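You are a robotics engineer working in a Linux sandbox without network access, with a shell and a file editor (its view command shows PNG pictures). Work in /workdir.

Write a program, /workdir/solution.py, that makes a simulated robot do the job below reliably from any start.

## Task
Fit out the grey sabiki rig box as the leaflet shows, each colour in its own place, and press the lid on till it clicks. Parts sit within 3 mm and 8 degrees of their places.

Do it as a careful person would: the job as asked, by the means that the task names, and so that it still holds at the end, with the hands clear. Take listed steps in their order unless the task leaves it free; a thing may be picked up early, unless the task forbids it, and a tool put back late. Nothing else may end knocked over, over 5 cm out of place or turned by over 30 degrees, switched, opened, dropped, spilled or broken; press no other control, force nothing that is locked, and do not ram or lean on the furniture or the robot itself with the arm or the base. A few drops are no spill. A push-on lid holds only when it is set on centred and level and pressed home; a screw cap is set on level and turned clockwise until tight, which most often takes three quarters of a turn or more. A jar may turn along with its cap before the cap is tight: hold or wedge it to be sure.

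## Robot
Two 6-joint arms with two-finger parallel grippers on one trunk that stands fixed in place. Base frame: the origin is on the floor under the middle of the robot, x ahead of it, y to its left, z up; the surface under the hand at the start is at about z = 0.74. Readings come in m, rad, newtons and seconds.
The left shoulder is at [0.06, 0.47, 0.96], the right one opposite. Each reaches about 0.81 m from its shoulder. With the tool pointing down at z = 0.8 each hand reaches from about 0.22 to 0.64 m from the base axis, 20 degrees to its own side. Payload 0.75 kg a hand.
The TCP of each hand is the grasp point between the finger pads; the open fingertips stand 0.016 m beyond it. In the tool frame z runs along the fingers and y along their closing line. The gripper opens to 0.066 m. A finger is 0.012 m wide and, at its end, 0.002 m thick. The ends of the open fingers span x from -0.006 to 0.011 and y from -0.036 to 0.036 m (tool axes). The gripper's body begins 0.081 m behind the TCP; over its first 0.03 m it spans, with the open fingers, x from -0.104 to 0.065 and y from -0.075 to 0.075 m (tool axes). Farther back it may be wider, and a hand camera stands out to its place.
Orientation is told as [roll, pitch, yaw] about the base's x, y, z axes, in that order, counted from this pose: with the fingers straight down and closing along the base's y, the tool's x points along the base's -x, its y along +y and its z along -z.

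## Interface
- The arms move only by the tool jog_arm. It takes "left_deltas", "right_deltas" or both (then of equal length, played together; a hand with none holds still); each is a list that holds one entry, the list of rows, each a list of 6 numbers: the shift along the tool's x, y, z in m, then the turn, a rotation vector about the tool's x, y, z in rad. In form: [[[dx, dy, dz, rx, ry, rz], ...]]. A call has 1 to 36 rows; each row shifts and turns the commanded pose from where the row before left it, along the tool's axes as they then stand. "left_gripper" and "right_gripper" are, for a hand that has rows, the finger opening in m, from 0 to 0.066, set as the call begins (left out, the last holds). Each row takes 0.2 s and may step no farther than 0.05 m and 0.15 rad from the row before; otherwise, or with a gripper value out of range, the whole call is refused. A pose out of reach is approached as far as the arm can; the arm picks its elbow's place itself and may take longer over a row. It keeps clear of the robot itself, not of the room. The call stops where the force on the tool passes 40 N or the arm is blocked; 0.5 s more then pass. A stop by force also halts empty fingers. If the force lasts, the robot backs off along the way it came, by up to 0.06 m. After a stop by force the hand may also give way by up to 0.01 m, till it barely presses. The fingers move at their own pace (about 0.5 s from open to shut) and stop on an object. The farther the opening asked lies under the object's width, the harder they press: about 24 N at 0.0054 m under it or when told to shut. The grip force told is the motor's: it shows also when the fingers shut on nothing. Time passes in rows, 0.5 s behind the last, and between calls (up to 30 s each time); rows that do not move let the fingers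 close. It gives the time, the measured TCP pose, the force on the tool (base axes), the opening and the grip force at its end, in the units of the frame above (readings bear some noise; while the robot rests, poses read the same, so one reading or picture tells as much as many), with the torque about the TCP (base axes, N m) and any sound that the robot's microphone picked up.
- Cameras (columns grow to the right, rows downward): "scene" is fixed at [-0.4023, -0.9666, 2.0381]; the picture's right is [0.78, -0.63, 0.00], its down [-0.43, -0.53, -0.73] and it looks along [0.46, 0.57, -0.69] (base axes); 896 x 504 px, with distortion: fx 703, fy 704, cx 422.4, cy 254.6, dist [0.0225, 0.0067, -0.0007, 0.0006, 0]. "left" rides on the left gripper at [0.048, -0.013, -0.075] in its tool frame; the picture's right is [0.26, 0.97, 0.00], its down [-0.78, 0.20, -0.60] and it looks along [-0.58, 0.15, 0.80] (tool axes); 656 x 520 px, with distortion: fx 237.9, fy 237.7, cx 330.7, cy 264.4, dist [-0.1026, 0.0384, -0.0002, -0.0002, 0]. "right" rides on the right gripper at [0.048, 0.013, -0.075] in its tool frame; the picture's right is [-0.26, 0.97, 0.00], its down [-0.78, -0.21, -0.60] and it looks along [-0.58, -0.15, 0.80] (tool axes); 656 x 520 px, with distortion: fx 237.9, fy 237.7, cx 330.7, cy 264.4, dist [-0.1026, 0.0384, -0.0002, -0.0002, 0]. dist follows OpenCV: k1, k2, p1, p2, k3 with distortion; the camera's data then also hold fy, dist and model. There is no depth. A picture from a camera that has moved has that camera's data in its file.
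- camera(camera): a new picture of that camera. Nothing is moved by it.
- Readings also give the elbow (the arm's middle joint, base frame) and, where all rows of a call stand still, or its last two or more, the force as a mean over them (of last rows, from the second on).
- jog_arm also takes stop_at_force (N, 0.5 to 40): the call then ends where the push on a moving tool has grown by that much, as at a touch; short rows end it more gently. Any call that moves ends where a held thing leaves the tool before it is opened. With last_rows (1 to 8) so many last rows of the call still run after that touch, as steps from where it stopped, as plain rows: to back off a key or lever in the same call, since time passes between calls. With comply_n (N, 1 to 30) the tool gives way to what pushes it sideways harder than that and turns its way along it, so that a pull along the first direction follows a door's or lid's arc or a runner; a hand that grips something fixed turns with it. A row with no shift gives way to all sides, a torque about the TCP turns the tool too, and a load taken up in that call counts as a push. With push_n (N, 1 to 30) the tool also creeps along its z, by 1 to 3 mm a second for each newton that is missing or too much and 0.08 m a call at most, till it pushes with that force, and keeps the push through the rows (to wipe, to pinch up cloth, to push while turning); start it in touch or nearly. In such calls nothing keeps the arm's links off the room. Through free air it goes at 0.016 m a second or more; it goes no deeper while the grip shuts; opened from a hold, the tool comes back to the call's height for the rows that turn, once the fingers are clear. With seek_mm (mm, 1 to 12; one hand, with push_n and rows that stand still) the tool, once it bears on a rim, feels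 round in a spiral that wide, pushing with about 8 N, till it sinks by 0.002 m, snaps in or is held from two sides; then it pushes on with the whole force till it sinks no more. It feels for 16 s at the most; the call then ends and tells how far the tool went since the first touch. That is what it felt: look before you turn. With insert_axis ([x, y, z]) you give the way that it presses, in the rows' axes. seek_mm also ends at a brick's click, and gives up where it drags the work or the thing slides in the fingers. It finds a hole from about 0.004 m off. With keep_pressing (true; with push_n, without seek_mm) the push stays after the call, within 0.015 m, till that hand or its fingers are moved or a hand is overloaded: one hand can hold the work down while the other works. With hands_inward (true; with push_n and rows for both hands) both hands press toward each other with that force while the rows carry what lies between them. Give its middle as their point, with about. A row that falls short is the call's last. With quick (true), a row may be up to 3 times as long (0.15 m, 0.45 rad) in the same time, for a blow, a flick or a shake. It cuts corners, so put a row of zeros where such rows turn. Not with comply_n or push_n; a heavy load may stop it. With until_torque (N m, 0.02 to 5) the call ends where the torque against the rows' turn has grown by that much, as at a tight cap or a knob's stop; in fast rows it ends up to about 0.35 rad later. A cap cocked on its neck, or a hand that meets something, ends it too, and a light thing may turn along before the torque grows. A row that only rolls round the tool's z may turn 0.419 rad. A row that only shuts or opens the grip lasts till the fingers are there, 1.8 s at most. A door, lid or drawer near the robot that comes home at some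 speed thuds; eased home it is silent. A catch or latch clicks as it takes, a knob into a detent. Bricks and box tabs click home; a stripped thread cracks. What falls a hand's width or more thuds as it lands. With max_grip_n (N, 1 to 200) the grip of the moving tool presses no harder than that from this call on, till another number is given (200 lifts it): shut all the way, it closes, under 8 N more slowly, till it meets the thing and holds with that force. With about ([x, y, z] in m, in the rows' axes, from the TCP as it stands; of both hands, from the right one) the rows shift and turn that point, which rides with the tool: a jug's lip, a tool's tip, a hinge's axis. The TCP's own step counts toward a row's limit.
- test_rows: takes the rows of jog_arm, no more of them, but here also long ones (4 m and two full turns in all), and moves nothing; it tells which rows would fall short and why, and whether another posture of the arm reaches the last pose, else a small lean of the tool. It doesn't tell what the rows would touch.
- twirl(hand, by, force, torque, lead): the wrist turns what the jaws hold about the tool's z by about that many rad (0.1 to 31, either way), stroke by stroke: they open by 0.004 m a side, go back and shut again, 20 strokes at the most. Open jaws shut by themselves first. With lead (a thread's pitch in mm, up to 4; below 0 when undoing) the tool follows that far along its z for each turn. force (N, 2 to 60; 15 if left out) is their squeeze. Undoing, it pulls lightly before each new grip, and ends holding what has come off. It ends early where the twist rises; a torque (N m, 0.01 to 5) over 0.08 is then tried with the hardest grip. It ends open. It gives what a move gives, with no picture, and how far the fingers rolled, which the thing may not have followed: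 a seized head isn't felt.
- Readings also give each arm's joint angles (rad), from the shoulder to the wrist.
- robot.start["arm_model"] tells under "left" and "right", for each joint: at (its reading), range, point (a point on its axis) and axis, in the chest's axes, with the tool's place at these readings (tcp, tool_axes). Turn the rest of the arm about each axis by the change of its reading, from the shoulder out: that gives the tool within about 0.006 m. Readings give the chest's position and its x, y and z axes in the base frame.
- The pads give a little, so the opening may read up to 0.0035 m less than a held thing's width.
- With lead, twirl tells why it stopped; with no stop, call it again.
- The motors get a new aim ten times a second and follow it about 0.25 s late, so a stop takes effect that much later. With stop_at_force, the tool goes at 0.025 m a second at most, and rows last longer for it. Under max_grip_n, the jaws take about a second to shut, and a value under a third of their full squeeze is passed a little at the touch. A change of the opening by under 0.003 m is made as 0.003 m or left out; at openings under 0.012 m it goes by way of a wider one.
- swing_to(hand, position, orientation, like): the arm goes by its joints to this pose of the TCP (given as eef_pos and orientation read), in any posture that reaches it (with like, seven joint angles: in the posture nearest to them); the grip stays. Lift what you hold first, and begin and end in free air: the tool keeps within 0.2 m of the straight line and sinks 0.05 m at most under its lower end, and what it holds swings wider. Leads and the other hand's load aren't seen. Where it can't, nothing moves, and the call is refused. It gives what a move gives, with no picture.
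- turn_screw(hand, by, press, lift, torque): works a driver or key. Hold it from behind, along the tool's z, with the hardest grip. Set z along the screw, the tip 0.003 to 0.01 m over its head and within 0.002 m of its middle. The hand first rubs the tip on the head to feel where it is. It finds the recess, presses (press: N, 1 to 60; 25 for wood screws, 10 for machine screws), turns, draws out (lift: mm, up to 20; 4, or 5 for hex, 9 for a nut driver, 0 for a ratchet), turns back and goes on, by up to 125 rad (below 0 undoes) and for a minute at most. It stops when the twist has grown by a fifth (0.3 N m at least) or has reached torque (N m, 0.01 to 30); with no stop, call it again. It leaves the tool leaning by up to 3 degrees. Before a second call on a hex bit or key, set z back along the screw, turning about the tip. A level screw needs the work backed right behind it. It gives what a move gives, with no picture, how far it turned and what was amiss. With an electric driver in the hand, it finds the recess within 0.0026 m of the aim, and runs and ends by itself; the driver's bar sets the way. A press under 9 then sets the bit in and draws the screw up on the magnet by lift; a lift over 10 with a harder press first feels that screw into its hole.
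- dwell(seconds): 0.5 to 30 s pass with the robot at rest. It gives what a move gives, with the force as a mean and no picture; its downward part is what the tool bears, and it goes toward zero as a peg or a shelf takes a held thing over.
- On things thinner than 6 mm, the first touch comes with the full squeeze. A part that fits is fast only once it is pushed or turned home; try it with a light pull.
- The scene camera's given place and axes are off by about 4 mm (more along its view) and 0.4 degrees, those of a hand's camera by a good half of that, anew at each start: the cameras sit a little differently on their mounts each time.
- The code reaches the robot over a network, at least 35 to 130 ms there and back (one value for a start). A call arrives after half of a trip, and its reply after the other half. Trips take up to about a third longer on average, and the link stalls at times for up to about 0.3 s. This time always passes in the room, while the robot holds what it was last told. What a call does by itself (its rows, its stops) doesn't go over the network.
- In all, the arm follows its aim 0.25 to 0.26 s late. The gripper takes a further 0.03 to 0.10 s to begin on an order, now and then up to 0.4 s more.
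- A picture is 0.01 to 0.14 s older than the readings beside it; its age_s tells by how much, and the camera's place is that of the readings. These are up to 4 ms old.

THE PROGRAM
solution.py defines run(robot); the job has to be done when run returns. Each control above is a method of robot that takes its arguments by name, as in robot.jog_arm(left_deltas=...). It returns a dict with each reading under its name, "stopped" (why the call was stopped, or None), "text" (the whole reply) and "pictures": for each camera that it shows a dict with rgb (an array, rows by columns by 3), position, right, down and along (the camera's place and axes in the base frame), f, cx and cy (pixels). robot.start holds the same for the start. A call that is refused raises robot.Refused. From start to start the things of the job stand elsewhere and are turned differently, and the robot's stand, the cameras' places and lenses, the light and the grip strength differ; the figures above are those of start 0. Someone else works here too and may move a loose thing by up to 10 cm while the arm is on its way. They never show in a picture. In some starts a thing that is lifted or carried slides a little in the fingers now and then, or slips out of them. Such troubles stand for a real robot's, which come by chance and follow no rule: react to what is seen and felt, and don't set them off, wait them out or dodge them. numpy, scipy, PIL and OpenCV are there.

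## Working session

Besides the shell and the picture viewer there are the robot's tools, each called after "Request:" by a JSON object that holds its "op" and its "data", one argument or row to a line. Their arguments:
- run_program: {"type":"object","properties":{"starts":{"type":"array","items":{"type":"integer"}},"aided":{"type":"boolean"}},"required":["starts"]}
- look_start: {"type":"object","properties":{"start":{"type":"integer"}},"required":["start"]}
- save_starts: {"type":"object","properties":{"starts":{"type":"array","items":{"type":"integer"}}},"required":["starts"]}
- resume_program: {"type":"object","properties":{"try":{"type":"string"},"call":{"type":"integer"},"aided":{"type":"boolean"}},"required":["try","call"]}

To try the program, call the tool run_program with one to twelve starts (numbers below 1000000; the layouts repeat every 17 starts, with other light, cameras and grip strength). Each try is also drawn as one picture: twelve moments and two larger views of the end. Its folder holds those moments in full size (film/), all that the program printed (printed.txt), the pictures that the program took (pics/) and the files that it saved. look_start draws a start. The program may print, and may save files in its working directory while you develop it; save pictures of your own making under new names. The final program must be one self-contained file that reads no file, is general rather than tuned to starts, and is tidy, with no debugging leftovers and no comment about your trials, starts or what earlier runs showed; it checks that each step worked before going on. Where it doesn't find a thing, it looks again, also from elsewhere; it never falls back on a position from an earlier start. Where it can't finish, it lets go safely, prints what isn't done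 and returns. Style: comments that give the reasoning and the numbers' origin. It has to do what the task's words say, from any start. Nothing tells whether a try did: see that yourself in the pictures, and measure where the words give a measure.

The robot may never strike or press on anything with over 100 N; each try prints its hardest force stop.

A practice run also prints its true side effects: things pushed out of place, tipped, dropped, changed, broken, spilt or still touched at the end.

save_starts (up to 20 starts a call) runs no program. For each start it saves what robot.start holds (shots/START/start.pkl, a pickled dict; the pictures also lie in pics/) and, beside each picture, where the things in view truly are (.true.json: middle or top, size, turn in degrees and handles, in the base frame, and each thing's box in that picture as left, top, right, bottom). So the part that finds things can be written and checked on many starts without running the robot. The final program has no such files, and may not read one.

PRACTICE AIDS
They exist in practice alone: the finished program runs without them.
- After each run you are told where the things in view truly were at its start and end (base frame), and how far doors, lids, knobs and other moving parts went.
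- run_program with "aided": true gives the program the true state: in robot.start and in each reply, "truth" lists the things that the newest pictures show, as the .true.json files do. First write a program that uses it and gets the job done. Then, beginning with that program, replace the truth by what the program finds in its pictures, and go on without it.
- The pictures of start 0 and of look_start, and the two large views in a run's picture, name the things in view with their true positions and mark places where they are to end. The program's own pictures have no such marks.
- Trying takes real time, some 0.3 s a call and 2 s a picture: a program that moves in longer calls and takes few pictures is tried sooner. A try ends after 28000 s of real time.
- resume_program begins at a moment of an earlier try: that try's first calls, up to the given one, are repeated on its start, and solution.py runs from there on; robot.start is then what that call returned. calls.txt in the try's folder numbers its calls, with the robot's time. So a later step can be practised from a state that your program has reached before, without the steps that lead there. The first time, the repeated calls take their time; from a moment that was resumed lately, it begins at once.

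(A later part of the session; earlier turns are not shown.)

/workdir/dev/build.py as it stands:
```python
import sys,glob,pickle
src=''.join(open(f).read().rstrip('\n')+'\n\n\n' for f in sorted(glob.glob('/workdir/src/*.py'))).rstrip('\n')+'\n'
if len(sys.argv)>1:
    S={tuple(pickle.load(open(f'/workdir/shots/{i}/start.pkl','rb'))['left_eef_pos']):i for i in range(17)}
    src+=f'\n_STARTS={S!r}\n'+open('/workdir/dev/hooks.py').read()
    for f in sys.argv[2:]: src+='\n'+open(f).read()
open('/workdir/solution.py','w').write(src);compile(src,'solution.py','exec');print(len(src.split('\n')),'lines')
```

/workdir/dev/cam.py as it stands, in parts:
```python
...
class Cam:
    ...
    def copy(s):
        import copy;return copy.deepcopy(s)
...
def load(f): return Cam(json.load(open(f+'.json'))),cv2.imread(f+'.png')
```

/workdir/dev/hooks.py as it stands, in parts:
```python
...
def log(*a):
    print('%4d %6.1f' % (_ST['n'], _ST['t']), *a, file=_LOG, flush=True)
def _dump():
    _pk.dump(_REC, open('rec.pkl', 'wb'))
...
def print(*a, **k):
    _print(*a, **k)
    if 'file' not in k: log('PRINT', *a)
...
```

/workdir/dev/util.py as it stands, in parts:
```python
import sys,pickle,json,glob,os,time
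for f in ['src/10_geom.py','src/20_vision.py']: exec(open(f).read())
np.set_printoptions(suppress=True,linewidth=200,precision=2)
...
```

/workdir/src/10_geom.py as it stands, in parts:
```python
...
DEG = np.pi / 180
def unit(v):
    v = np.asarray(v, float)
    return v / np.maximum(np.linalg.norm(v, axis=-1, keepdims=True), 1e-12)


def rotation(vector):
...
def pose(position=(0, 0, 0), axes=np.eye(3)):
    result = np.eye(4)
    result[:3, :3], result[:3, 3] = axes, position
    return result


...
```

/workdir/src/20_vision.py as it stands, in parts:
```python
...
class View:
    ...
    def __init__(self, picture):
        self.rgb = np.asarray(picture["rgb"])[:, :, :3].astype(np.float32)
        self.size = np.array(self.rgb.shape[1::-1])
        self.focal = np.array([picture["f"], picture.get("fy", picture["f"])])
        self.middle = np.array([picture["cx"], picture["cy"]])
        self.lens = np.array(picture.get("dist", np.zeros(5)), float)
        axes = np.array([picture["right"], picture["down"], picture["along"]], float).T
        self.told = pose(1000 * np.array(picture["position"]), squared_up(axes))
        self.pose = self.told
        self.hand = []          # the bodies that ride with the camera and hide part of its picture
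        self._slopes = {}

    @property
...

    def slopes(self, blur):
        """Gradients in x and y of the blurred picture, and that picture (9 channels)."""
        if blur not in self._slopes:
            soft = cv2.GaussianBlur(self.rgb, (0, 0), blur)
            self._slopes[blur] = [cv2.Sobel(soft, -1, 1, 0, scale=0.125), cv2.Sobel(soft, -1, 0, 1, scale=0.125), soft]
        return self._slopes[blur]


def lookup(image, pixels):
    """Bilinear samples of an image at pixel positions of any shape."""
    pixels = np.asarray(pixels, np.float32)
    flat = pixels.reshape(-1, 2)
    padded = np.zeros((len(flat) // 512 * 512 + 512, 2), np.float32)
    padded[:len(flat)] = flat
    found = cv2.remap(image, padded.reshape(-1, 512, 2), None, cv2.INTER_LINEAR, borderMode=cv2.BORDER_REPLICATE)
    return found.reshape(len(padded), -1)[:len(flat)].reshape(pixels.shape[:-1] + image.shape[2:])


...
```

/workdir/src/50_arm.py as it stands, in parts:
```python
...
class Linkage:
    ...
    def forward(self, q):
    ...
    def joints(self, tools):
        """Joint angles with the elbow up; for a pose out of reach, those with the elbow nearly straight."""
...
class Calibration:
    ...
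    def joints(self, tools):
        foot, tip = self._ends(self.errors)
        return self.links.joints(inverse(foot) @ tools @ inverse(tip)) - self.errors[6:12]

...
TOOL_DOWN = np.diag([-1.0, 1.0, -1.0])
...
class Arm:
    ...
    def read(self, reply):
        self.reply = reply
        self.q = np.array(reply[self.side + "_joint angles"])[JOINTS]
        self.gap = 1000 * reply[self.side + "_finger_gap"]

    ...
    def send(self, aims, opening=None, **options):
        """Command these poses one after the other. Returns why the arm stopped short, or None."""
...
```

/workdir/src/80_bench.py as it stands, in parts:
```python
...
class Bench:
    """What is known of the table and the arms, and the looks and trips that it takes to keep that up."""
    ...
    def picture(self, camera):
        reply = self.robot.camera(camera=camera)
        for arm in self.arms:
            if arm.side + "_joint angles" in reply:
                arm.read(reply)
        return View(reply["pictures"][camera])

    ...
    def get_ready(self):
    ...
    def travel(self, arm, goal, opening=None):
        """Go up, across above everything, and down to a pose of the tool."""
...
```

```bash
cd /workdir; for s in 4 14 16; do echo ==== $s; grep -v "    shift\|first\|^[a-z]" runs/009_start$s/log.txt | sed -n '/pick/,$p' | grep -v "   look" | cut -c1-160 | head -42; done
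```

```text
==== 4
  25   45.9  pick snap carton ('right', np.int64(192), np.float64(26.5)) cost 0.02
  26   61.5   travel r [-162. -248.   92.] z [ 0.  0. -1.] q [ 0.72  0.2   2.07 -0.01  0.87 -0.43] off (1.0 -1.6 -1.6 | 0.3 -0.4 -0.4) gap 40.5
  27   61.5    see snap carton True 0.57/114 0.58/114 moved (-0.3 -0.2 0.4 | -0.5 0.2 -0.6) at [-164.3 -251.2   24.4]
  29   69.0    see snap carton True 0.59/120 0.59/120 moved (-0.1 -0.1 0.2 | 0.1 0.3 0.0) at [-164.4 -251.3   24.6]
  31   73.8     fingers r 0.0 -> 26.2 N 8.6 {'max_grip_n': 8}
  32   73.8    see snap carton True 0.56/98 moved (-0.6 0.4 -0.2 | 0.1 -0.6 -0.3) at [-164.9 -250.9   24.4]
  33   77.0  berth (array([-31.5, -90.5,  26. ]), np.True_)
  34   82.3   travel r [-29. -90.  92.] z [ 0.  0. -1.] q [0.78 0.83 0.98 0.   1.35 0.77] off (-1.3 -1.1 -3.2 | -0.4 0.5 -0.1) gap 26.2
  35   82.3    load True 0.40/110 0.50/102 moved(tool) (1.6 1.7 -2.2 | -1.3 1.1 1.2) at [-35.7 -90.6  63.1]
  41   90.8    load True 0.44/102 0.42/99 moved(tool) (0.9 0.5 -0.7 | -0.7 2.6 0.8) at [-32.4 -90.   50.5]
  41   90.8   lined up False part off (-0.9 0.5 24.5 | 0.3 2.9 -0.1)
  41   90.8  berth (array([-31.5, -90.5,  26. ]), np.True_)
  42   93.6   travel r [-28. -92.  89.] z [ 0.06 -0.03 -1.  ] q [ 0.8   0.81  1.01 -0.07  1.31  0.78] off (0.3 -0.5 0.5 | 0.0 0.1 -0.3) gap 26.2
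  43   93.6    load True 0.27/120 0.47/114 moved(tool) (3.7 0.8 -3.0 | -0.8 8.1 0.2) at [-34.7 -90.3  67.9]
  43   93.6   lined up False part off (-3.2 0.2 41.9 | 0.6 8.2 -0.7)
  43   93.6  berth (array([-31.5, -90.5,  26. ]), np.True_)
  44   97.2   travel r [-27. -92.  87.] z [ 0.21 -0.04 -0.98] q [ 0.84  0.75  1.16 -0.2   1.15  0.87] off (-1.2 -0.9 -4.6 | -0.1 0.3 -0.1) gap 26.2
  45   97.2    load True 0.32/115 0.40/123 moved(tool) (-1.8 1.2 -0.2 | -1.2 -8.5 1.1) at [-30.9 -90.7  60.6]
  45   97.2   lined up False part off (0.6 -0.2 34.6 | 1.5 -8.1 -0.5)
  45   97.2  berth (array([-31.5, -90.5,  26. ]), np.True_)
  46  100.2   travel r [-25. -93.  86.] z [ 0.06 -0.07 -1.  ] q [ 0.81  0.84  0.96 -0.1   1.35  0.77] off (2.3 -0.7 2.3 | 0.1 -0.5 -0.2) gap 26.2
  47  100.2    load True 0.27/122 0.43/117 moved(tool) (4.4 0.7 -4.3 | -0.5 11.3 0.6) at [-34.2 -90.3  70.3]
  47  100.2   lined up False part off (-2.7 0.2 44.3 | -0.0 10.7 -1.6)
  47  100.2  berth (array([-31.5, -90.5,  26. ]), np.True_)
  48  103.8   travel r [-24. -93.  84.] z [ 0.25 -0.07 -0.96] q [ 0.86  0.76  1.16 -0.26  1.13  0.87] off (-0.7 0.6 -2.9 | -0.4 0.5 0.1) gap 26.2
  49  103.8    load False 0.24/116 0.27/114 moved(tool) (0.0 0.0 0.0 | 0.0 0.0 0.0) at [-32.7 -90.1  61.5]
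  55  111.5    load True 0.27/114 0.36/103 moved(tool) (0.7 -1.0 -4.3 | 0.4 11.7 -0.6) at [-33.2 -90.   56. ]
  55  111.5   lined up False part off (-1.7 0.5 30.0 | -1.2 11.2 0.3)
  55  111.5 PRINT snap carton: it does not go in
  55  111.5 Traceback (most recent call last):
  File "solution.py", line 1778, in run
    globals().get('experiment', _run)(robot)
    ~~~~~~~~~~~~~~~~~~~~~~~~~~~~~~~~~^^^^^^^
  File "solution.py", line 1794, in experiment
    if p.name in PLAN.get(_ST['start'],[]): fit(b,p)
                                            ~~~^^^^^
  File "solution.py", line 1710, in new
    r = old(*a, **k); after(r, *a, **k); return r
  File "solution.py", line 1662, in fit
    put(bench, arm, route)
    ~~~^^^^^^^^^^^^^^^^^^^
  File "solution.py", line 1652, in put
==== 14
  25   46.1  pick purple winder ('left', np.int64(358), np.int64(15)) cost 2.59
  26   50.0   travel r [-179. -341.  241.] z [-0.   -0.02 -1.  ] q [ 0.53 -0.26  2.02 -0.    1.35  0.53] off (2.0 0.4 7.3 | 0.5 -1.1 -0.2) gap 66.0
  27   58.5   travel l [-17. 253.  97.] z [-0.13 -0.   -0.99] q [ 0.41  0.57  1.47  0.11  1.26 -2.71] off (2.1 4.5 -9.3 | 0.3 0.5 0.4) gap 29.0
  28   58.5    see purple winder True 0.62/330 0.62/328 moved (-0.0 0.4 -0.2 | 1.0 -0.0 -0.1) at [-15.  253.4  26. ]
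  30  119.8    see purple winder True 0.58/335 0.58/338 moved (0.1 -0.4 0.3 | -0.9 -0.1 0.3) at [-14.9 253.   26.2]
  32  124.7     fingers l 0.0 -> 14.0 N 23.4 {'max_grip_n': 200}
  33  124.7    see purple winder True 0.53/275 moved (0.2 0.4 -0.0 | -1.1 -0.2 0.4) at [-14.7 253.4  26.2]
  34  127.5  berth (array([19.5,  0. , 28.5]), np.False_)
  35  132.6   travel l [ 4.  0. 87.] z [ 0.38 -0.   -0.92] q [ 0.9   0.99  0.75 -0.29  1.21 -2.11] off (-1.9 -1.4 -3.2 | 0.1 0.4 -0.2) gap 14.0
  36  132.6    load True 0.55/266 0.59/266 moved(tool) (-0.4 0.3 0.2 | -0.8 -0.4 -0.1) at [17.4 -1.5 58.2]
  42  140.8    load True 0.55/273 0.55/270 moved(tool) (0.1 0.1 -0.2 | -0.3 0.2 -0.3) at [19.9  0.2 51.4]
  48  148.5    load True 0.63/267 0.61/260 moved(tool) (0.1 -0.2 0.0 | 0.6 0.0 0.2) at [20.1  1.4 47.9]
  51  152.5    load True 0.60/271 0.60/264 moved(tool) (0.3 -0.1 -0.3 | 0.1 0.3 -0.2) at [19.1 -0.6 48.4]
  57  159.8    load True 0.60/271 0.60/263 moved(tool) (-0.0 -0.0 0.0 | 0.0 -0.1 -0.0) at [19.7 -0.5 48.3]
  57  159.8   lined up True part off (0.2 -0.5 19.8 | -0.1 0.2 0.2)
  59  164.6    slide (0.0 0.0 13.0 | 0.0 0.0 0.0) True part off (-0.0 0.4 9.5 | 0.2 0.4 0.3)
  62  169.7    slide (0.0 0.0 -0.5 | 0.0 0.0 0.0) False part off (0.9 -1.9 2.7 | -0.4 -0.3 -0.1)
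  63  172.3  berth (array([19.5,  0. , 28.5]), np.False_)
  64  174.3   travel l [ 4. -0. 87.] z [ 0.38  0.01 -0.92] q [ 0.9   0.98  0.75 -0.3   1.21 -2.11] off (-1.3 -1.2 -0.2 | -0.0 0.1 0.0) gap 14.0
  65  174.3    load True 0.60/267 0.61/267 moved(tool) (-0.5 -0.1 0.5 | 0.7 -0.6 0.2) at [17.6 -0.1 62.3]
  69  179.3    load True 0.63/271 0.63/264 moved(tool) (0.1 0.1 0.3 | 0.0 0.1 -0.2) at [19.6  0.5 48.3]
  75  187.3    load True 0.62/269 0.62/263 moved(tool) (-0.2 0.0 0.0 | 0.0 -0.1 0.1) at [19.4  1.  49.5]
  81  195.0    load True 0.61/269 0.60/262 moved(tool) (-0.1 -0.1 -0.1 | 0.0 -0.1 0.2) at [18.8 -1.4 50.9]
  87  202.9    load True 0.62/271 0.63/270 moved(tool) (0.1 -0.0 0.1 | 0.1 0.2 -0.1) at [19.8 -0.1 48.7]
  87  202.9   lined up True part off (0.3 -0.1 20.2 | 0.4 -0.2 -0.0)
  88  205.5    slide (0.0 0.0 13.0 | 0.0 0.0 0.0) True part off (-1.4 -0.3 12.4 | 0.2 -0.2 -0.1)
  89  207.6    slide (0.0 0.0 -0.5 | 0.0 0.0 0.0) True part off (-0.4 0.4 0.6 | 0.5 -0.1 -0.3)
  90  209.0     fingers l 29.0 -> 29.0 N 0.0 {}
  92  211.3    see purple winder True 0.71/255 0.74/227 moved (1.4 0.6 2.4 | 2.1 0.5 0.5) at [20.9  0.6 30.9]
  92  211.3  pick purple winder ('right', np.int64(552), np.int64(15)) cost 0.29
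  93  220.9   travel l [-177.  320.  244.] z [ 0.05  0.03 -1.  ] q [ 0.53 -0.26  2.03 -0.01  1.36  0.52] off (-1.1 2.1 6.5 | -0.1 -0.8 -0.3) gap 29.0
  95  230.7   travel r [-5.  0. 95.] z [ 0.48  0.04 -0.88] q [ 0.98  0.94  0.87 -0.44  1.05 -1.95] off (-3.3 -2.6 -12.5 | -0.8 0.8 -0.1) gap 29.0
  96  230.7    see purple winder True 0.72/311 0.72/305 moved (0.4 -0.8 -0.2 | -1.6 0.0 0.1) at [21.3 -0.2 30.7]
 100  236.2    see purple winder True 0.63/310 0.64/302 moved (0.0 0.1 -0.4 | 0.3 0.1 -0.0) at [21.3 -0.1 30.3]
 104  244.2     fingers r 0.0 -> 14.0 N 23.0 {'max_grip_n': 200}
 105  244.2    see purple winder True 0.64/283 moved (-1.0 -0.7 0.2 | 1.7 -0.1 -0.1) at [20.3 -0.8 30.5]
 106  246.8  berth (array([ 19.5, -90. ,  28.5]), np.True_)
 107  250.9   travel r [  1. -90.  81.] z [ 0. -0. -1.] q [ 0.74  0.94  0.8   0.    1.38 -2.35] off (3.6 -1.5 -1.9 | -0.1 -0.1 -0.2) gap 14.0
 108  250.9    load True 0.61/289 0.58/276 moved(tool) (0.9 0.2 0.3 | 0.6 0.2 0.8) at [ 24.3 -92.2  60.3]
 114  259.2    load True 0.58/294 0.58/293 moved(tool) (-0.2 -0.0 0.3 | -0.1 -0.4 -0.3) at [ 24.  -88.9  55.4]
 120  266.6    load True 0.57/295 0.51/282 moved(tool) (-0.6 -0.1 0.4 | -0.1 -0.7 -0.3) at [ 17.1 -90.   46.1]
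 124  271.7    load True 0.56/298 0.54/290 moved(tool) (-0.0 -0.0 -0.0 | -0.0 -0.0 -0.1) at [ 19.8 -90.   50.4]
==== 16
  25   64.8  pick lid ('right', np.int64(379), np.float64(12.6)) cost 0.34
  26   70.8   travel r [ -25. -247.  105.] z [ 0.   -0.38 -0.92] q [ 0.65  0.63  1.34 -0.28  1.42 -0.83] off (0.8 -0.5 0.0 | 0.0 -0.0 -0.4) gap 26.6
  27   70.8    see lid True 0.60/472 0.60/472 moved (-0.3 0.3 -0.3 | 0.2 -0.2 0.1) at [ -25.3 -254.7   22.7]
  29   74.9    see lid True 0.62/413 0.62/413 moved (0.1 -0.1 0.3 | -0.0 0.8 -0.0) at [ -25.2 -254.8   23.1]
  31   79.7     fingers r 0.0 -> 13.4 N 22.3 {'max_grip_n': 200}
  32   79.7    see lid True 0.62/321 moved (0.9 -0.1 -0.1 | 0.1 -0.2 -0.1) at [ -24.4 -254.9   23. ]
  33   82.5  berth (array([ 0.,  0., 41.]), np.True_)
  35   92.8   travel r [ -0.  -7. 103.] z [ 0.    0.4  -0.92] q [0.74 0.93 0.81 0.37 1.13 2.21] off (-0.9 -1.1 -5.1 | -0.6 0.2 0.0) gap 13.4
  36   92.8    load True 0.51/315 0.54/316 moved(tool) (-0.5 -0.2 8.3 | -0.3 1.2 0.1) at [-2.4  2.3 51.2]
  36   92.8   lined up False part off (-2.4 2.3 10.2 | 0.6 0.2 -0.2)
  36   92.8  berth (array([ 0.,  0., 41.]), np.True_)
  37   96.1   travel r [  0.  -9. 111.] z [-0.    0.38 -0.92] q [0.74 0.93 0.76 0.36 1.18 2.23] off (1.4 -0.4 0.3 | -0.0 0.1 -0.3) gap 13.4
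  38   96.1    load True 0.50/315 0.50/315 moved(tool) (-0.1 0.0 0.2 | -0.0 -0.0 -0.1) at [ 0.5  0.3 63.4]
  44  104.8    load True 0.52/315 0.52/315 moved(tool) (-0.1 0.1 -0.0 | -0.1 -0.2 -0.0) at [-0.5  1.3 48.9]
  50  113.0    load True 0.51/315 0.51/315 moved(tool) (-0.0 -0.0 0.0 | 0.0 0.0 -0.0) at [-0.  -0.1 47.8]
  54  118.5    load True 0.51/315 0.51/315 moved(tool) (0.0 0.0 -0.0 | -0.0 0.0 0.0) at [ 0.4 -0.1 49.7]
  54  118.5   lined up True part off (0.4 -0.1 8.7 | -0.3 0.2 0.0)
  55  121.7    slide (0.0 0.0 -0.5 | 0.0 0.0 0.0) True part off (1.0 0.9 0.7 | 0.3 -0.1 0.1)
  56  123.8     fingers r 26.6 -> 26.4 N 0.0 {}
  58  125.8    see lid True 0.57/426 0.56/426 moved (0.5 0.3 1.5 | -0.2 -0.5 0.1) at [ 0.5  0.3 42.5]
  58  125.8 == FIT lid True (0.5 0.3 1.5 | -0.2 -0.5 0.1)
  59  132.0   travel r [-177. -342.  241.] z [ 0.02 -0.05 -1.  ] q [ 0.53 -0.27  2.05 -0.    1.34  0.54] off (-1.9 -1.4 4.8 | 0.7 -1.4 -0.3) gap 26.4
  59  132.0 END
```

```bash
cd /workdir; python3 - <<'E'
import re
p='src/20_vision.py';s=open(p).read()
s=s.replace("        self._slopes = {}\n","")
old=s[s.index("    def slopes(self, blur):"):s.index("def lookup(")]
s=s.replace(old,'''    @functools.lru_cache(maxsize=5)
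    def slopes(self, blur):
        """Gradients in x and y of the blurred picture, and that picture."""
        soft = cv2.GaussianBlur(self.rgb, (0, 0), blur)
        return cv2.Sobel(soft, -1, 1, 0, scale=0.125), cv2.Sobel(soft, -1, 0, 1, scale=0.125), soft


''')
open(p,'w').write(s)
E
cat > dev/e3.py <<'E'
def experiment(robot):
    b=Bench(robot);b.get_ready();right,left=b.arms
    st=_ST['start'];rng=np.random.default_rng(st)
    arm,at,lean={13:(left,(-31,58,95),0),2:(right,(-31,-71,95),0),4:(right,(5,-60,100),22),5:(left,(-150,250,100),0)}[st]
    b.travel(arm,pose(at,rotation(-lean*DEG*Y)@TOOL_DOWN))
    L=arm.links;base=arm.aim.copy();q=L.joints(base)
    def vec(d):
        d=np.r_[np.array(d)*1e-3,0,0,0];T=L.forward(q+d);return T[:3,3]-L.hand*T[:3,2]-(base[:3,3]-L.hand*base[:3,2])
    r=unit((base[:3,3]-L.shoulder)*[1,1,0]);B=np.array([r,np.cross(Z,r),Z])
    def go(C,offs): arm.send([pose(C+o,base[:3,:3]) for o in offs])
    def home(d,n): v=vec(d);return [v/2,v,v]+[v*(1-s) for s in np.arange(1,n+1)/n]+[0*v]
    def dith(d,n,hold,a0,a1): v=vec(d);return [v*a*(-1)**k for k,a in enumerate(np.linspace(a0,a1,n)) for _ in range(hold)]+[0*v]
    V={'H1':home((-8,-60,25),4),'H2':home((-10,-80,45),7),'H3':home((-8,-60,-25),4),
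       'D1':dith((3.5,24,-14),17,2,1.2,.15),'D2':dith((7,48,-28),24,1,1,.1),'D3':dith((3.5,24,-14),8,2,1.2,.3)}
    for name,offs in V.items():
        log(name,'first offs',offs[1]@B.T)
        for k in range(9):
            C=base[:3,3]+rng.uniform(-2,2,3);out=[]
            go(C,offs)
            for dz in (0,3,7):
                if dz: go(C,[-dz*Z+1.5*Z,-dz*Z,-dz*Z])
                T=L.forward(arm.q);e=B@(T[:3,3]-C);out.append((e,(arm.q-L.joints(arm.aim))*1e3))
                if name[0]=='D' and k>2: break
            _REC.setdefault('ex',[]).append((name,out))
            log(name,*[f'{e.round(1)} {l.round().astype(int)}' for e,l in out])
        _dump()
E
python3 dev/build.py dev dev/e3.py
```

```text
1808 lines
```

Request:
{"op": "run_program", "data": {
  "starts": [13,2,4,5]
}}

```text
start 13: the program ran to its end; ended at 327 s after 137 calls; force stops 0; side effects: none; picture: runs/010_start13/film.png
truly, at the start (base frame, m): sinker rack middle [0.34, 0.085, 0.773], turned -90.0 degrees; thinnest pencil sinker middle [0.325, 0.24, 0.783], turned -90.0 degrees; thin pencil sinker middle [0.325, 0.32, 0.783], turned -90.0 degrees; thick pencil sinker middle [0.325, 0.2, 0.783], turned -90.0 degrees; thickest pencil sinker middle [0.325, 0.28, 0.783], turned -90.0 degrees; long divider middle [0.56, -0.24, 0.774], turned -90.0 degrees; short divider middle [0.34, -0.01, 0.775], turned -90.0 degrees; short divider middle [0.34, -0.055, 0.775], turned -90.0 degrees; green bead tube middle [0.364, -0.159, 0.781], turned 25.0 degrees; pink bead tube middle [0.388, 0.063, 0.781], turned -6.0 degrees; snap carton middle [0.365, -0.268, 0.782], turned 59.0 degrees; red rig winder middle [0.465, 0.229, 0.784], turned 0.0 degrees; orange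 rig winder middle [0.465, 0.331, 0.784], turned 0.0 degrees; yellow rig winder middle [0.465, 0.161, 0.784], turned 0.0 degrees; green rig winder middle [0.465, 0.297, 0.784], turned 0.0 degrees; teal rig winder middle [0.465, 0.365, 0.784], turned 0.0 degrees
truly, at the end (base frame, m): sinker rack middle [0.34, 0.085, 0.773], turned -90.0 degrees; thinnest pencil sinker middle [0.325, 0.24, 0.783], turned -90.0 degrees; thin pencil sinker middle [0.325, 0.32, 0.783], turned -90.0 degrees; thick pencil sinker middle [0.325, 0.2, 0.783], turned -90.0 degrees; thickest pencil sinker middle [0.325, 0.28, 0.783], turned -90.0 degrees; long divider middle [0.56, -0.24, 0.774], turned -90.0 degrees; short divider middle [0.34, -0.01, 0.775], turned -90.0 degrees; short divider middle [0.34, -0.055, 0.775], turned -90.0 degrees; green bead tube middle [0.364, -0.159, 0.781], turned 25.0 degrees; pink bead tube middle [0.388, 0.063, 0.781], turned -6.0 degrees; snap carton middle [0.365, -0.268, 0.782], turned 59.0 degrees; red rig winder middle [0.465, 0.229, 0.784], turned 0.0 degrees; orange rig winder middle [0.465, 0.331, 0.784], turned 0.0 degrees; yellow rig winder middle [0.465, 0.161, 0.784], turned 0.0 degrees; green rig winder middle [0.465, 0.297, 0.784], turned 0.0 degrees; teal rig winder middle [0.465, 0.365, 0.784], turned 0.0 degrees

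start 2: the program ran to its end; ended at 331 s after 137 calls; force stops 0; side effects: none; picture: runs/010_start2/film.png
truly, at the start (base frame, m): sinker rack middle [0.328, 0.04, 0.773], turned -24.0 degrees; thinnest pencil sinker middle [0.325, 0.24, 0.783], turned -90.0 degrees; thin pencil sinker middle [0.325, 0.32, 0.783], turned -90.0 degrees; thick pencil sinker middle [0.325, 0.2, 0.783], turned -90.0 degrees; thickest pencil sinker middle [0.325, 0.28, 0.783], turned -90.0 degrees; long divider middle [0.56, -0.24, 0.774], turned -90.0 degrees; short divider middle [0.34, -0.01, 0.775], turned -90.0 degrees; short divider middle [0.34, -0.055, 0.775], turned -90.0 degrees; green bead tube middle [0.32, -0.171, 0.781], turned 0.0 degrees; pink bead tube middle [0.573, 0.06, 0.781], turned 85.0 degrees; snap carton middle [0.368, -0.157, 0.782], turned 12.0 degrees; red rig winder middle [0.465, 0.229, 0.784], turned 0.0 degrees; orange rig winder middle [0.465, 0.331, 0.784], turned 0.0 degrees; yellow rig winder middle [0.465, 0.161, 0.784], turned 0.0 degrees; green rig winder middle [0.465, 0.297, 0.784], turned 0.0 degrees; teal rig winder middle [0.465, 0.365, 0.784], turned 0.0 degrees
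truly, at the end (base frame, m): sinker rack middle [0.328, 0.04, 0.773], turned -24.0 degrees; thinnest pencil sinker middle [0.325, 0.24, 0.783], turned -90.0 degrees; thin pencil sinker middle [0.325, 0.32, 0.783], turned -90.0 degrees; thick pencil sinker middle [0.325, 0.2, 0.783], turned -90.0 degrees; thickest pencil sinker middle [0.325, 0.28, 0.783], turned -90.0 degrees; long divider middle [0.56, -0.24, 0.774], turned -90.0 degrees; short divider middle [0.34, -0.01, 0.775], turned -90.0 degrees; short divider middle [0.34, -0.055, 0.775], turned -90.0 degrees; green bead tube middle [0.32, -0.171, 0.781], turned 0.0 degrees; pink bead tube middle [0.573, 0.06, 0.781], turned 85.0 degrees; snap carton middle [0.368, -0.157, 0.782], turned 12.0 degrees; red rig winder middle [0.465, 0.229, 0.784], turned 0.0 degrees; orange rig winder middle [0.465, 0.331, 0.784], turned 0.0 degrees; yellow rig winder middle [0.465, 0.161, 0.784], turned 0.0 degrees; green rig winder middle [0.465, 0.297, 0.784], turned 0.0 degrees; teal rig winder middle [0.465, 0.365, 0.784], turned 0.0 degrees

start 4: the program ran to its end; ended at 325 s after 137 calls; force stops 0; side effects: none; picture: runs/010_start4/film.png
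truly, at the start (base frame, m): sinker rack middle [0.327, 0.063, 0.773], turned -177.0 degrees; thinnest pencil sinker middle [0.325, 0.24, 0.783], turned -90.0 degrees; thin pencil sinker middle [0.325, 0.32, 0.783], turned -90.0 degrees; thick pencil sinker middle [0.325, 0.2, 0.783], turned -90.0 degrees; thickest pencil sinker middle [0.325, 0.28, 0.783], turned -90.0 degrees; long divider middle [0.56, -0.24, 0.774], turned -90.0 degrees; short divider middle [0.34, -0.01, 0.775], turned -90.0 degrees; short divider middle [0.34, -0.055, 0.775], turned -90.0 degrees; green bead tube middle [0.611, -0.258, 0.763], turned -140.0 degrees; pink bead tube middle [0.61, -0.077, 0.751], turned -72.0 degrees; snap carton middle [0.316, -0.241, 0.782], turned -24.0 degrees; red rig winder middle [0.465, 0.229, 0.784], turned 0.0 degrees; orange rig winder middle [0.465, 0.331, 0.784], turned 0.0 degrees; yellow rig winder middle [0.465, 0.161, 0.784], turned 0.0 degrees; green rig winder middle [0.465, 0.297, 0.784], turned 0.0 degrees; teal rig winder middle [0.465, 0.365, 0.784], turned 0.0 degrees
truly, at the end (base frame, m): sinker rack middle [0.327, 0.063, 0.773], turned -177.0 degrees; thinnest pencil sinker middle [0.325, 0.24, 0.783], turned -90.0 degrees; thin pencil sinker middle [0.325, 0.32, 0.783], turned -90.0 degrees; thick pencil sinker middle [0.325, 0.2, 0.783], turned -90.0 degrees; thickest pencil sinker middle [0.325, 0.28, 0.783], turned -90.0 degrees; long divider middle [0.56, -0.24, 0.774], turned -90.0 degrees; short divider middle [0.34, -0.01, 0.775], turned -90.0 degrees; short divider middle [0.34, -0.055, 0.775], turned -90.0 degrees; green bead tube middle [0.611, -0.258, 0.763], turned -140.0 degrees; pink bead tube middle [0.61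, -0.077, 0.751], turned -72.0 degrees; snap carton middle [0.316, -0.241, 0.782], turned -24.0 degrees; red rig winder middle [0.465, 0.229, 0.784], turned 0.0 degrees; orange rig winder middle [0.465, 0.331, 0.784], turned 0.0 degrees; yellow rig winder middle [0.465, 0.161, 0.784], turned 0.0 degrees; green rig winder middle [0.465, 0.297, 0.784], turned 0.0 degrees; teal rig winder middle [0.465, 0.365, 0.784], turned 0.0 degrees

start 5: the program ran to its end; ended at 331 s after 137 calls; force stops 0; side effects: none; picture: runs/010_start5/film.png
truly, at the start (base frame, m): sinker rack middle [0.34, 0.085, 0.773], turned -90.0 degrees; thinnest pencil sinker middle [0.325, 0.24, 0.783], turned -90.0 degrees; thin pencil sinker middle [0.325, 0.32, 0.783], turned -90.0 degrees; thick pencil sinker middle [0.325, 0.2, 0.783], turned -90.0 degrees; thickest pencil sinker middle [0.325, 0.28, 0.783], turned -90.0 degrees; long divider middle [0.56, -0.24, 0.774], turned -90.0 degrees; short divider middle [0.34, -0.01, 0.775], turned -90.0 degrees; short divider middle [0.34, -0.055, 0.775], turned -90.0 degrees; green bead tube middle [0.58, -0.009, 0.781], turned -176.0 degrees; pink bead tube middle [0.392, -0.046, 0.781], turned -4.0 degrees; snap carton middle [0.353, -0.179, 0.782], turned -116.0 degrees; red rig winder middle [0.465, 0.229, 0.784], turned 0.0 degrees; orange rig winder middle [0.465, 0.331, 0.784], turned 0.0 degrees; yellow rig winder middle [0.465, 0.161, 0.784], turned 0.0 degrees; green rig winder middle [0.465, 0.297, 0.784], turned 0.0 degrees; teal rig winder middle [0.465, 0.365, 0.784], turned 0.0 degrees
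truly, at the end (base frame, m): sinker rack middle [0.34, 0.085, 0.773], turned -90.0 degrees; thinnest pencil sinker middle [0.325, 0.24, 0.783], turned -90.0 degrees; thin pencil sinker middle [0.325, 0.32, 0.783], turned -90.0 degrees; thick pencil sinker middle [0.325, 0.2, 0.783], turned -90.0 degrees; thickest pencil sinker middle [0.325, 0.28, 0.783], turned -90.0 degrees; long divider middle [0.56, -0.24, 0.774], turned -90.0 degrees; short divider middle [0.34, -0.01, 0.775], turned -90.0 degrees; short divider middle [0.34, -0.055, 0.775], turned -90.0 degrees; green bead tube middle [0.58, -0.009, 0.781], turned -176.0 degrees; pink bead tube middle [0.392, -0.046, 0.781], turned -4.0 degrees; snap carton middle [0.353, -0.179, 0.782], turned -116.0 degrees; red rig winder middle [0.465, 0.229, 0.784], turned 0.0 degrees; orange rig winder middle [0.465, 0.331, 0.784], turned 0.0 degrees; yellow rig winder middle [0.465, 0.161, 0.784], turned 0.0 degrees; green rig winder middle [0.465, 0.297, 0.784], turned 0.0 degrees; teal rig winder middle [0.465, 0.365, 0.784], turned 0.0 degrees
```

```bash
cd /workdir; cat > tmp/ex.py <<'E'
import pickle,sys,numpy as np
np.set_printoptions(suppress=True,linewidth=200,precision=2)
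for st in sys.argv[2:]:
    R=pickle.load(open(f'runs/{sys.argv[1]}_start{st}/rec.pkl','rb'))['ex'];print('== start',st)
    for name in dict.fromkeys(n for n,_ in R):
        O=[o for n,o in R if n==name];s=name
        for k in range(3):
            E=np.array([o[k][0] for o in O if len(o)>k]);Lg=np.array([o[k][1] for o in O if len(o)>k])
            if not len(E): continue
            s+=f' | {E.mean(0).round(1)} ±{E.std(0).round(2)}'
            if k==0: s+=f' lag {Lg.mean(0).round().astype(int)} ±{Lg.std(0).round(1)}'
        print(s)
E
python3 tmp/ex.py 010 13 2 4 5; grep "first offs" runs/010_start13/log.txt
```

```text
== start 13
H1 | [-5.7  0.8 -7.2] ±[0.48 0.47 0.64] lag [-1  6 14  0  6 -4] ±[0.8 1.4 2.2 0.  1.8 0.9] | [-4.6  0.6 -9.2] ±[0.6  0.48 0.58] | [ -3.3   0.5 -12.1] ±[0.47 0.48 0.73]
H2 | [-7.   0.6 -7. ] ±[0.63 0.41 0.38] lag [-1  0 24  0  3 -3] ±[0.7 2.4 4.9 0.  2.2 0.6] | [-5.6  0.3 -8.8] ±[0.64 0.25 0.53] | [ -4.1   0.3 -11. ] ±[0.72 0.25 1.32]
H3 | [-3.7  0.1 -2. ] ±[0.34 0.35 0.82] lag [ 0 -3 13  0  3 -2] ±[0.6 2.7 3.6 0.  2.6 1. ] | [-3.4 -0.3 -4.7] ±[0.24 0.49 0.64] | [-3.5 -0.4 -8.9] ±[0.37 0.54 0.84]
D1 | [ -6.2  -1.9 -12.9] ±[0.26 0.34 0.72] lag [ 3 14 17  0 -1  2] ±[0.6 1.8 2.2 0.  1.3 0.6] | [ -5.7  -2.  -13.3] ±[0.32 0.5  0.99] | [ -4.6  -2.  -14.2] ±[0.27 0.5  0.52]
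D2 | [ -7.   -2.2 -13. ] ±[0.48 0.56 0.3 ] lag [ 4 13 21  0 -1  3] ±[1.  0.8 1.9 0.  2.  0.7] | [ -6.3  -2.1 -13.2] ±[0.18 0.15 0.3 ] | [ -5.3  -2.1 -14.4] ±[0.23 0.15 0.43]
D3 | [ -7.4  -3.6 -11.9] ±[0.46 0.57 0.7 ] lag [ 7 10 23  0  0  5] ±[1.  2.3 2.9 0.  0.9 1. ] | [ -6.9  -3.5 -13. ] ±[0.26 0.48 0.22] | [ -5.5  -3.6 -13.1] ±[0.29 0.48 0.28]
== start 2
H1 | [-5.7 -3.  -8.2] ±[0.67 1.26 0.53] lag [-5  3 22  0 -1 -8] ±[2.  2.7 5.7 0.8 3.  2.1] | [ -4.4  -2.7 -10.1] ±[0.77 0.95 1.18] | [ -3.3  -2.7 -12.3] ±[0.74 0.95 0.8 ]
H2 | [-5.3 -4.2 -6.9] ±[0.54 0.72 0.72] lag [ -7   6  13  -2   7 -11] ±[1.3 3.  6.8 0.  4.6 1.3] | [-3.8 -3.9 -9.1] ±[0.69 0.61 1.02] | [ -2.2  -3.9 -10.6] ±[0.84 0.61 1.07]
H3 | [-2.2 -3.6 -1.4] ±[0.84 0.45 0.63] lag [-6  2  1 -2  9 -9] ±[0.8 4.1 7.4 0.  3.  0.7] | [-2.4 -3.6 -4.8] ±[0.77 0.45 1.35] | [-2.1 -3.2 -8.1] ±[0.45 0.71 0.88]
D1 | [ -4.   -0.8 -13.1] ±[1.23 0.71 1.39] lag [-1 22  2 -2  4 -4] ±[1.2 4.  7.  0.  2.6 1.4] | [ -4.7  -1.2 -12.9] ±[1.06 0.45 1.57] | [ -3.4  -1.2 -13.8] ±[0.67 0.45 1.43]
D2 | [ -4.1  -0.1 -16.1] ±[1.01 0.39 1.49] lag [ 1 28  0 -2  3 -3] ±[0.7 3.7 7.2 0.  3.  1. ] | [ -2.8   0.3 -17.2] ±[0.84 0.18 0.86] | [ -2.7   0.3 -19.7] ±[0.51 0.17 1.13]
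D3 | [ -4.8  -0.9 -17.5] ±[0.64 0.86 1.45] lag [-1 26  9 -2 -3 -4] ±[1.5 3.  5.2 0.  3.2 1. ] | [ -4.4   0.1 -15.9] ±[0.29 0.47 0.57] | [ -3.5  -0.1 -17.5] ±[0.54 0.52 1.69]
== start 4
H1 | [ -7.   -2.1 -10. ] ±[0.88 0.47 0.78] lag [-3  0 31  1 -7  3] ±[0.8 2.7 7.1 1.3 3.9 1.9] | [ -6.1  -1.7 -12.1] ±[0.73 0.64 0.79] | [ -4.9  -1.6 -14.8] ±[1.05 0.6  1.18]
H2 | [ -9.7  -1.8 -11.7] ±[0.96 0.67 0.76] lag [ -2  -9  54  -3 -20   9] ±[1.3 3.1 7.7 1.2 4.5 3.4] | [ -8.5  -1.6 -13.3] ±[1.2  0.48 1.  ] | [ -7.5  -1.4 -16.1] ±[1.19 0.62 0.89]
H3 | [-7.9 -0.6 -8.5] ±[0.56 0.69 0.51] lag [  0 -14  54  -4 -26  14] ±[1.2 2.6 4.5 0.4 2.8 1.3] | [ -8.2  -0.4 -12. ] ±[0.65 0.71 0.7 ] | [ -8.1  -0.3 -15.9] ±[0.54 0.72 1.09]
D1 | [-11.2  -0.  -20.6] ±[0.66 0.7  1.3 ] lag [  2   2  63  -8 -31  17] ±[1.3 2.1 2.4 0.5 1.1 0.9] | [-11.2   0.4 -21.3] ±[0.2  0.6  0.94] | [ -9.8   0.8 -21.1] ±[0.37 0.6  0.94]
D2 | [-10.6   0.4 -20.9] ±[0.55 0.62 1.54] lag [  1   7  54  -1 -25  10] ±[1.  1.9 2.4 0.8 2.  1.1] | [-10.1   0.8 -20.9] ±[0.9  0.46 1.86] | [ -9.    1.1 -21.1] ±[0.84 0.4  2.11]
D3 | [-10.6   0.  -20.7] ±[0.61 0.59 1.38] lag [  1   8  51   0 -22   9] ±[1.1 2.3 3.6 1.  2.4 1.4] | [-10.    0.3 -20. ] ±[0.48 0.77 0.53] | [ -8.1   0.9 -19.6] ±[0.44 0.75 0.48]
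== start 5
H1 | [-6.5  0.3 -4.4] ±[0.72 0.45 0.42] lag [-1  5 13  1  5 -1] ±[1.4 2.  2.1 2.2 2.  4.2] | [-4.8  0.2 -6.5] ±[0.89 0.4  0.63] | [-3.4 -0.  -9.7] ±[0.91 0.5  0.81]
H2 | [-5.1  0.7 -3.4] ±[0.49 0.43 0.5 ] lag [-3  5  8  3  7 -5] ±[1.3 1.4 2.  0.  1.9 1.7] | [-3.6  0.5 -5.8] ±[0.64 0.49 0.7 ] | [-2.1  0.5 -9.1] ±[0.82 0.42 0.79]
H3 | [1.4 1.  0.5] ±[0.55 0.43 0.43] lag [ -4   5 -10   3  10  -6] ±[1.  1.8 1.8 0.8 1.5 1.2] | [ 1.   0.6 -2.6] ±[0.36 0.4  0.48] | [ 1.4  0.4 -6.4] ±[0.4  0.34 0.45]
D1 | [-3.  -0.2 -4.7] ±[0.27 0.44 0.3 ] lag [-2 13  1  5  5 -4] ±[1.3 1.2 1.4 0.  1.4 1.6] | [-1.6 -0.2 -4.8] ±[0.36 0.45 0.15] | [ 0.7 -0.2 -7.1] ±[0.09 0.46 0.28]
D2 | [-3.9  0.4 -4.1] ±[0.92 0.29 0.58] lag [-3  9  5  5  4 -5] ±[0.8 2.6 2.8 0.  0.8 1. ] | [-2.1  0.3 -4.2] ±[0.3  0.32 0.26] | [-0.4  0.1 -6.6] ±[0.22 0.09 0.24]
D3 | [-5.4  0.7 -3.9] ±[0.37 0.43 0.59] lag [-4  5 10  5  4 -7] ±[1.3 1.3 0.8 0.  2.  1.6] | [-4.5  0.6 -4.2] ±[0.08 0.32 0.26] | [-2.7  0.6 -6.2] ±[0.1  0.32 0.12]
  11   23.3 H1 first offs [-7.6   4.39 25.8 ]
  38   64.0 H2 first offs [-11.07   5.46  30.85]
  65  110.5 H3 first offs [-5.12  4.41 40.6 ]
  92  151.2 D1 first offs [  3.54  -2.35 -11.15]
 107  226.5 D2 first offs [-5.49  3.78 17.93]
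 122  283.9 D3 first offs [  3.54  -2.35 -11.15]
```

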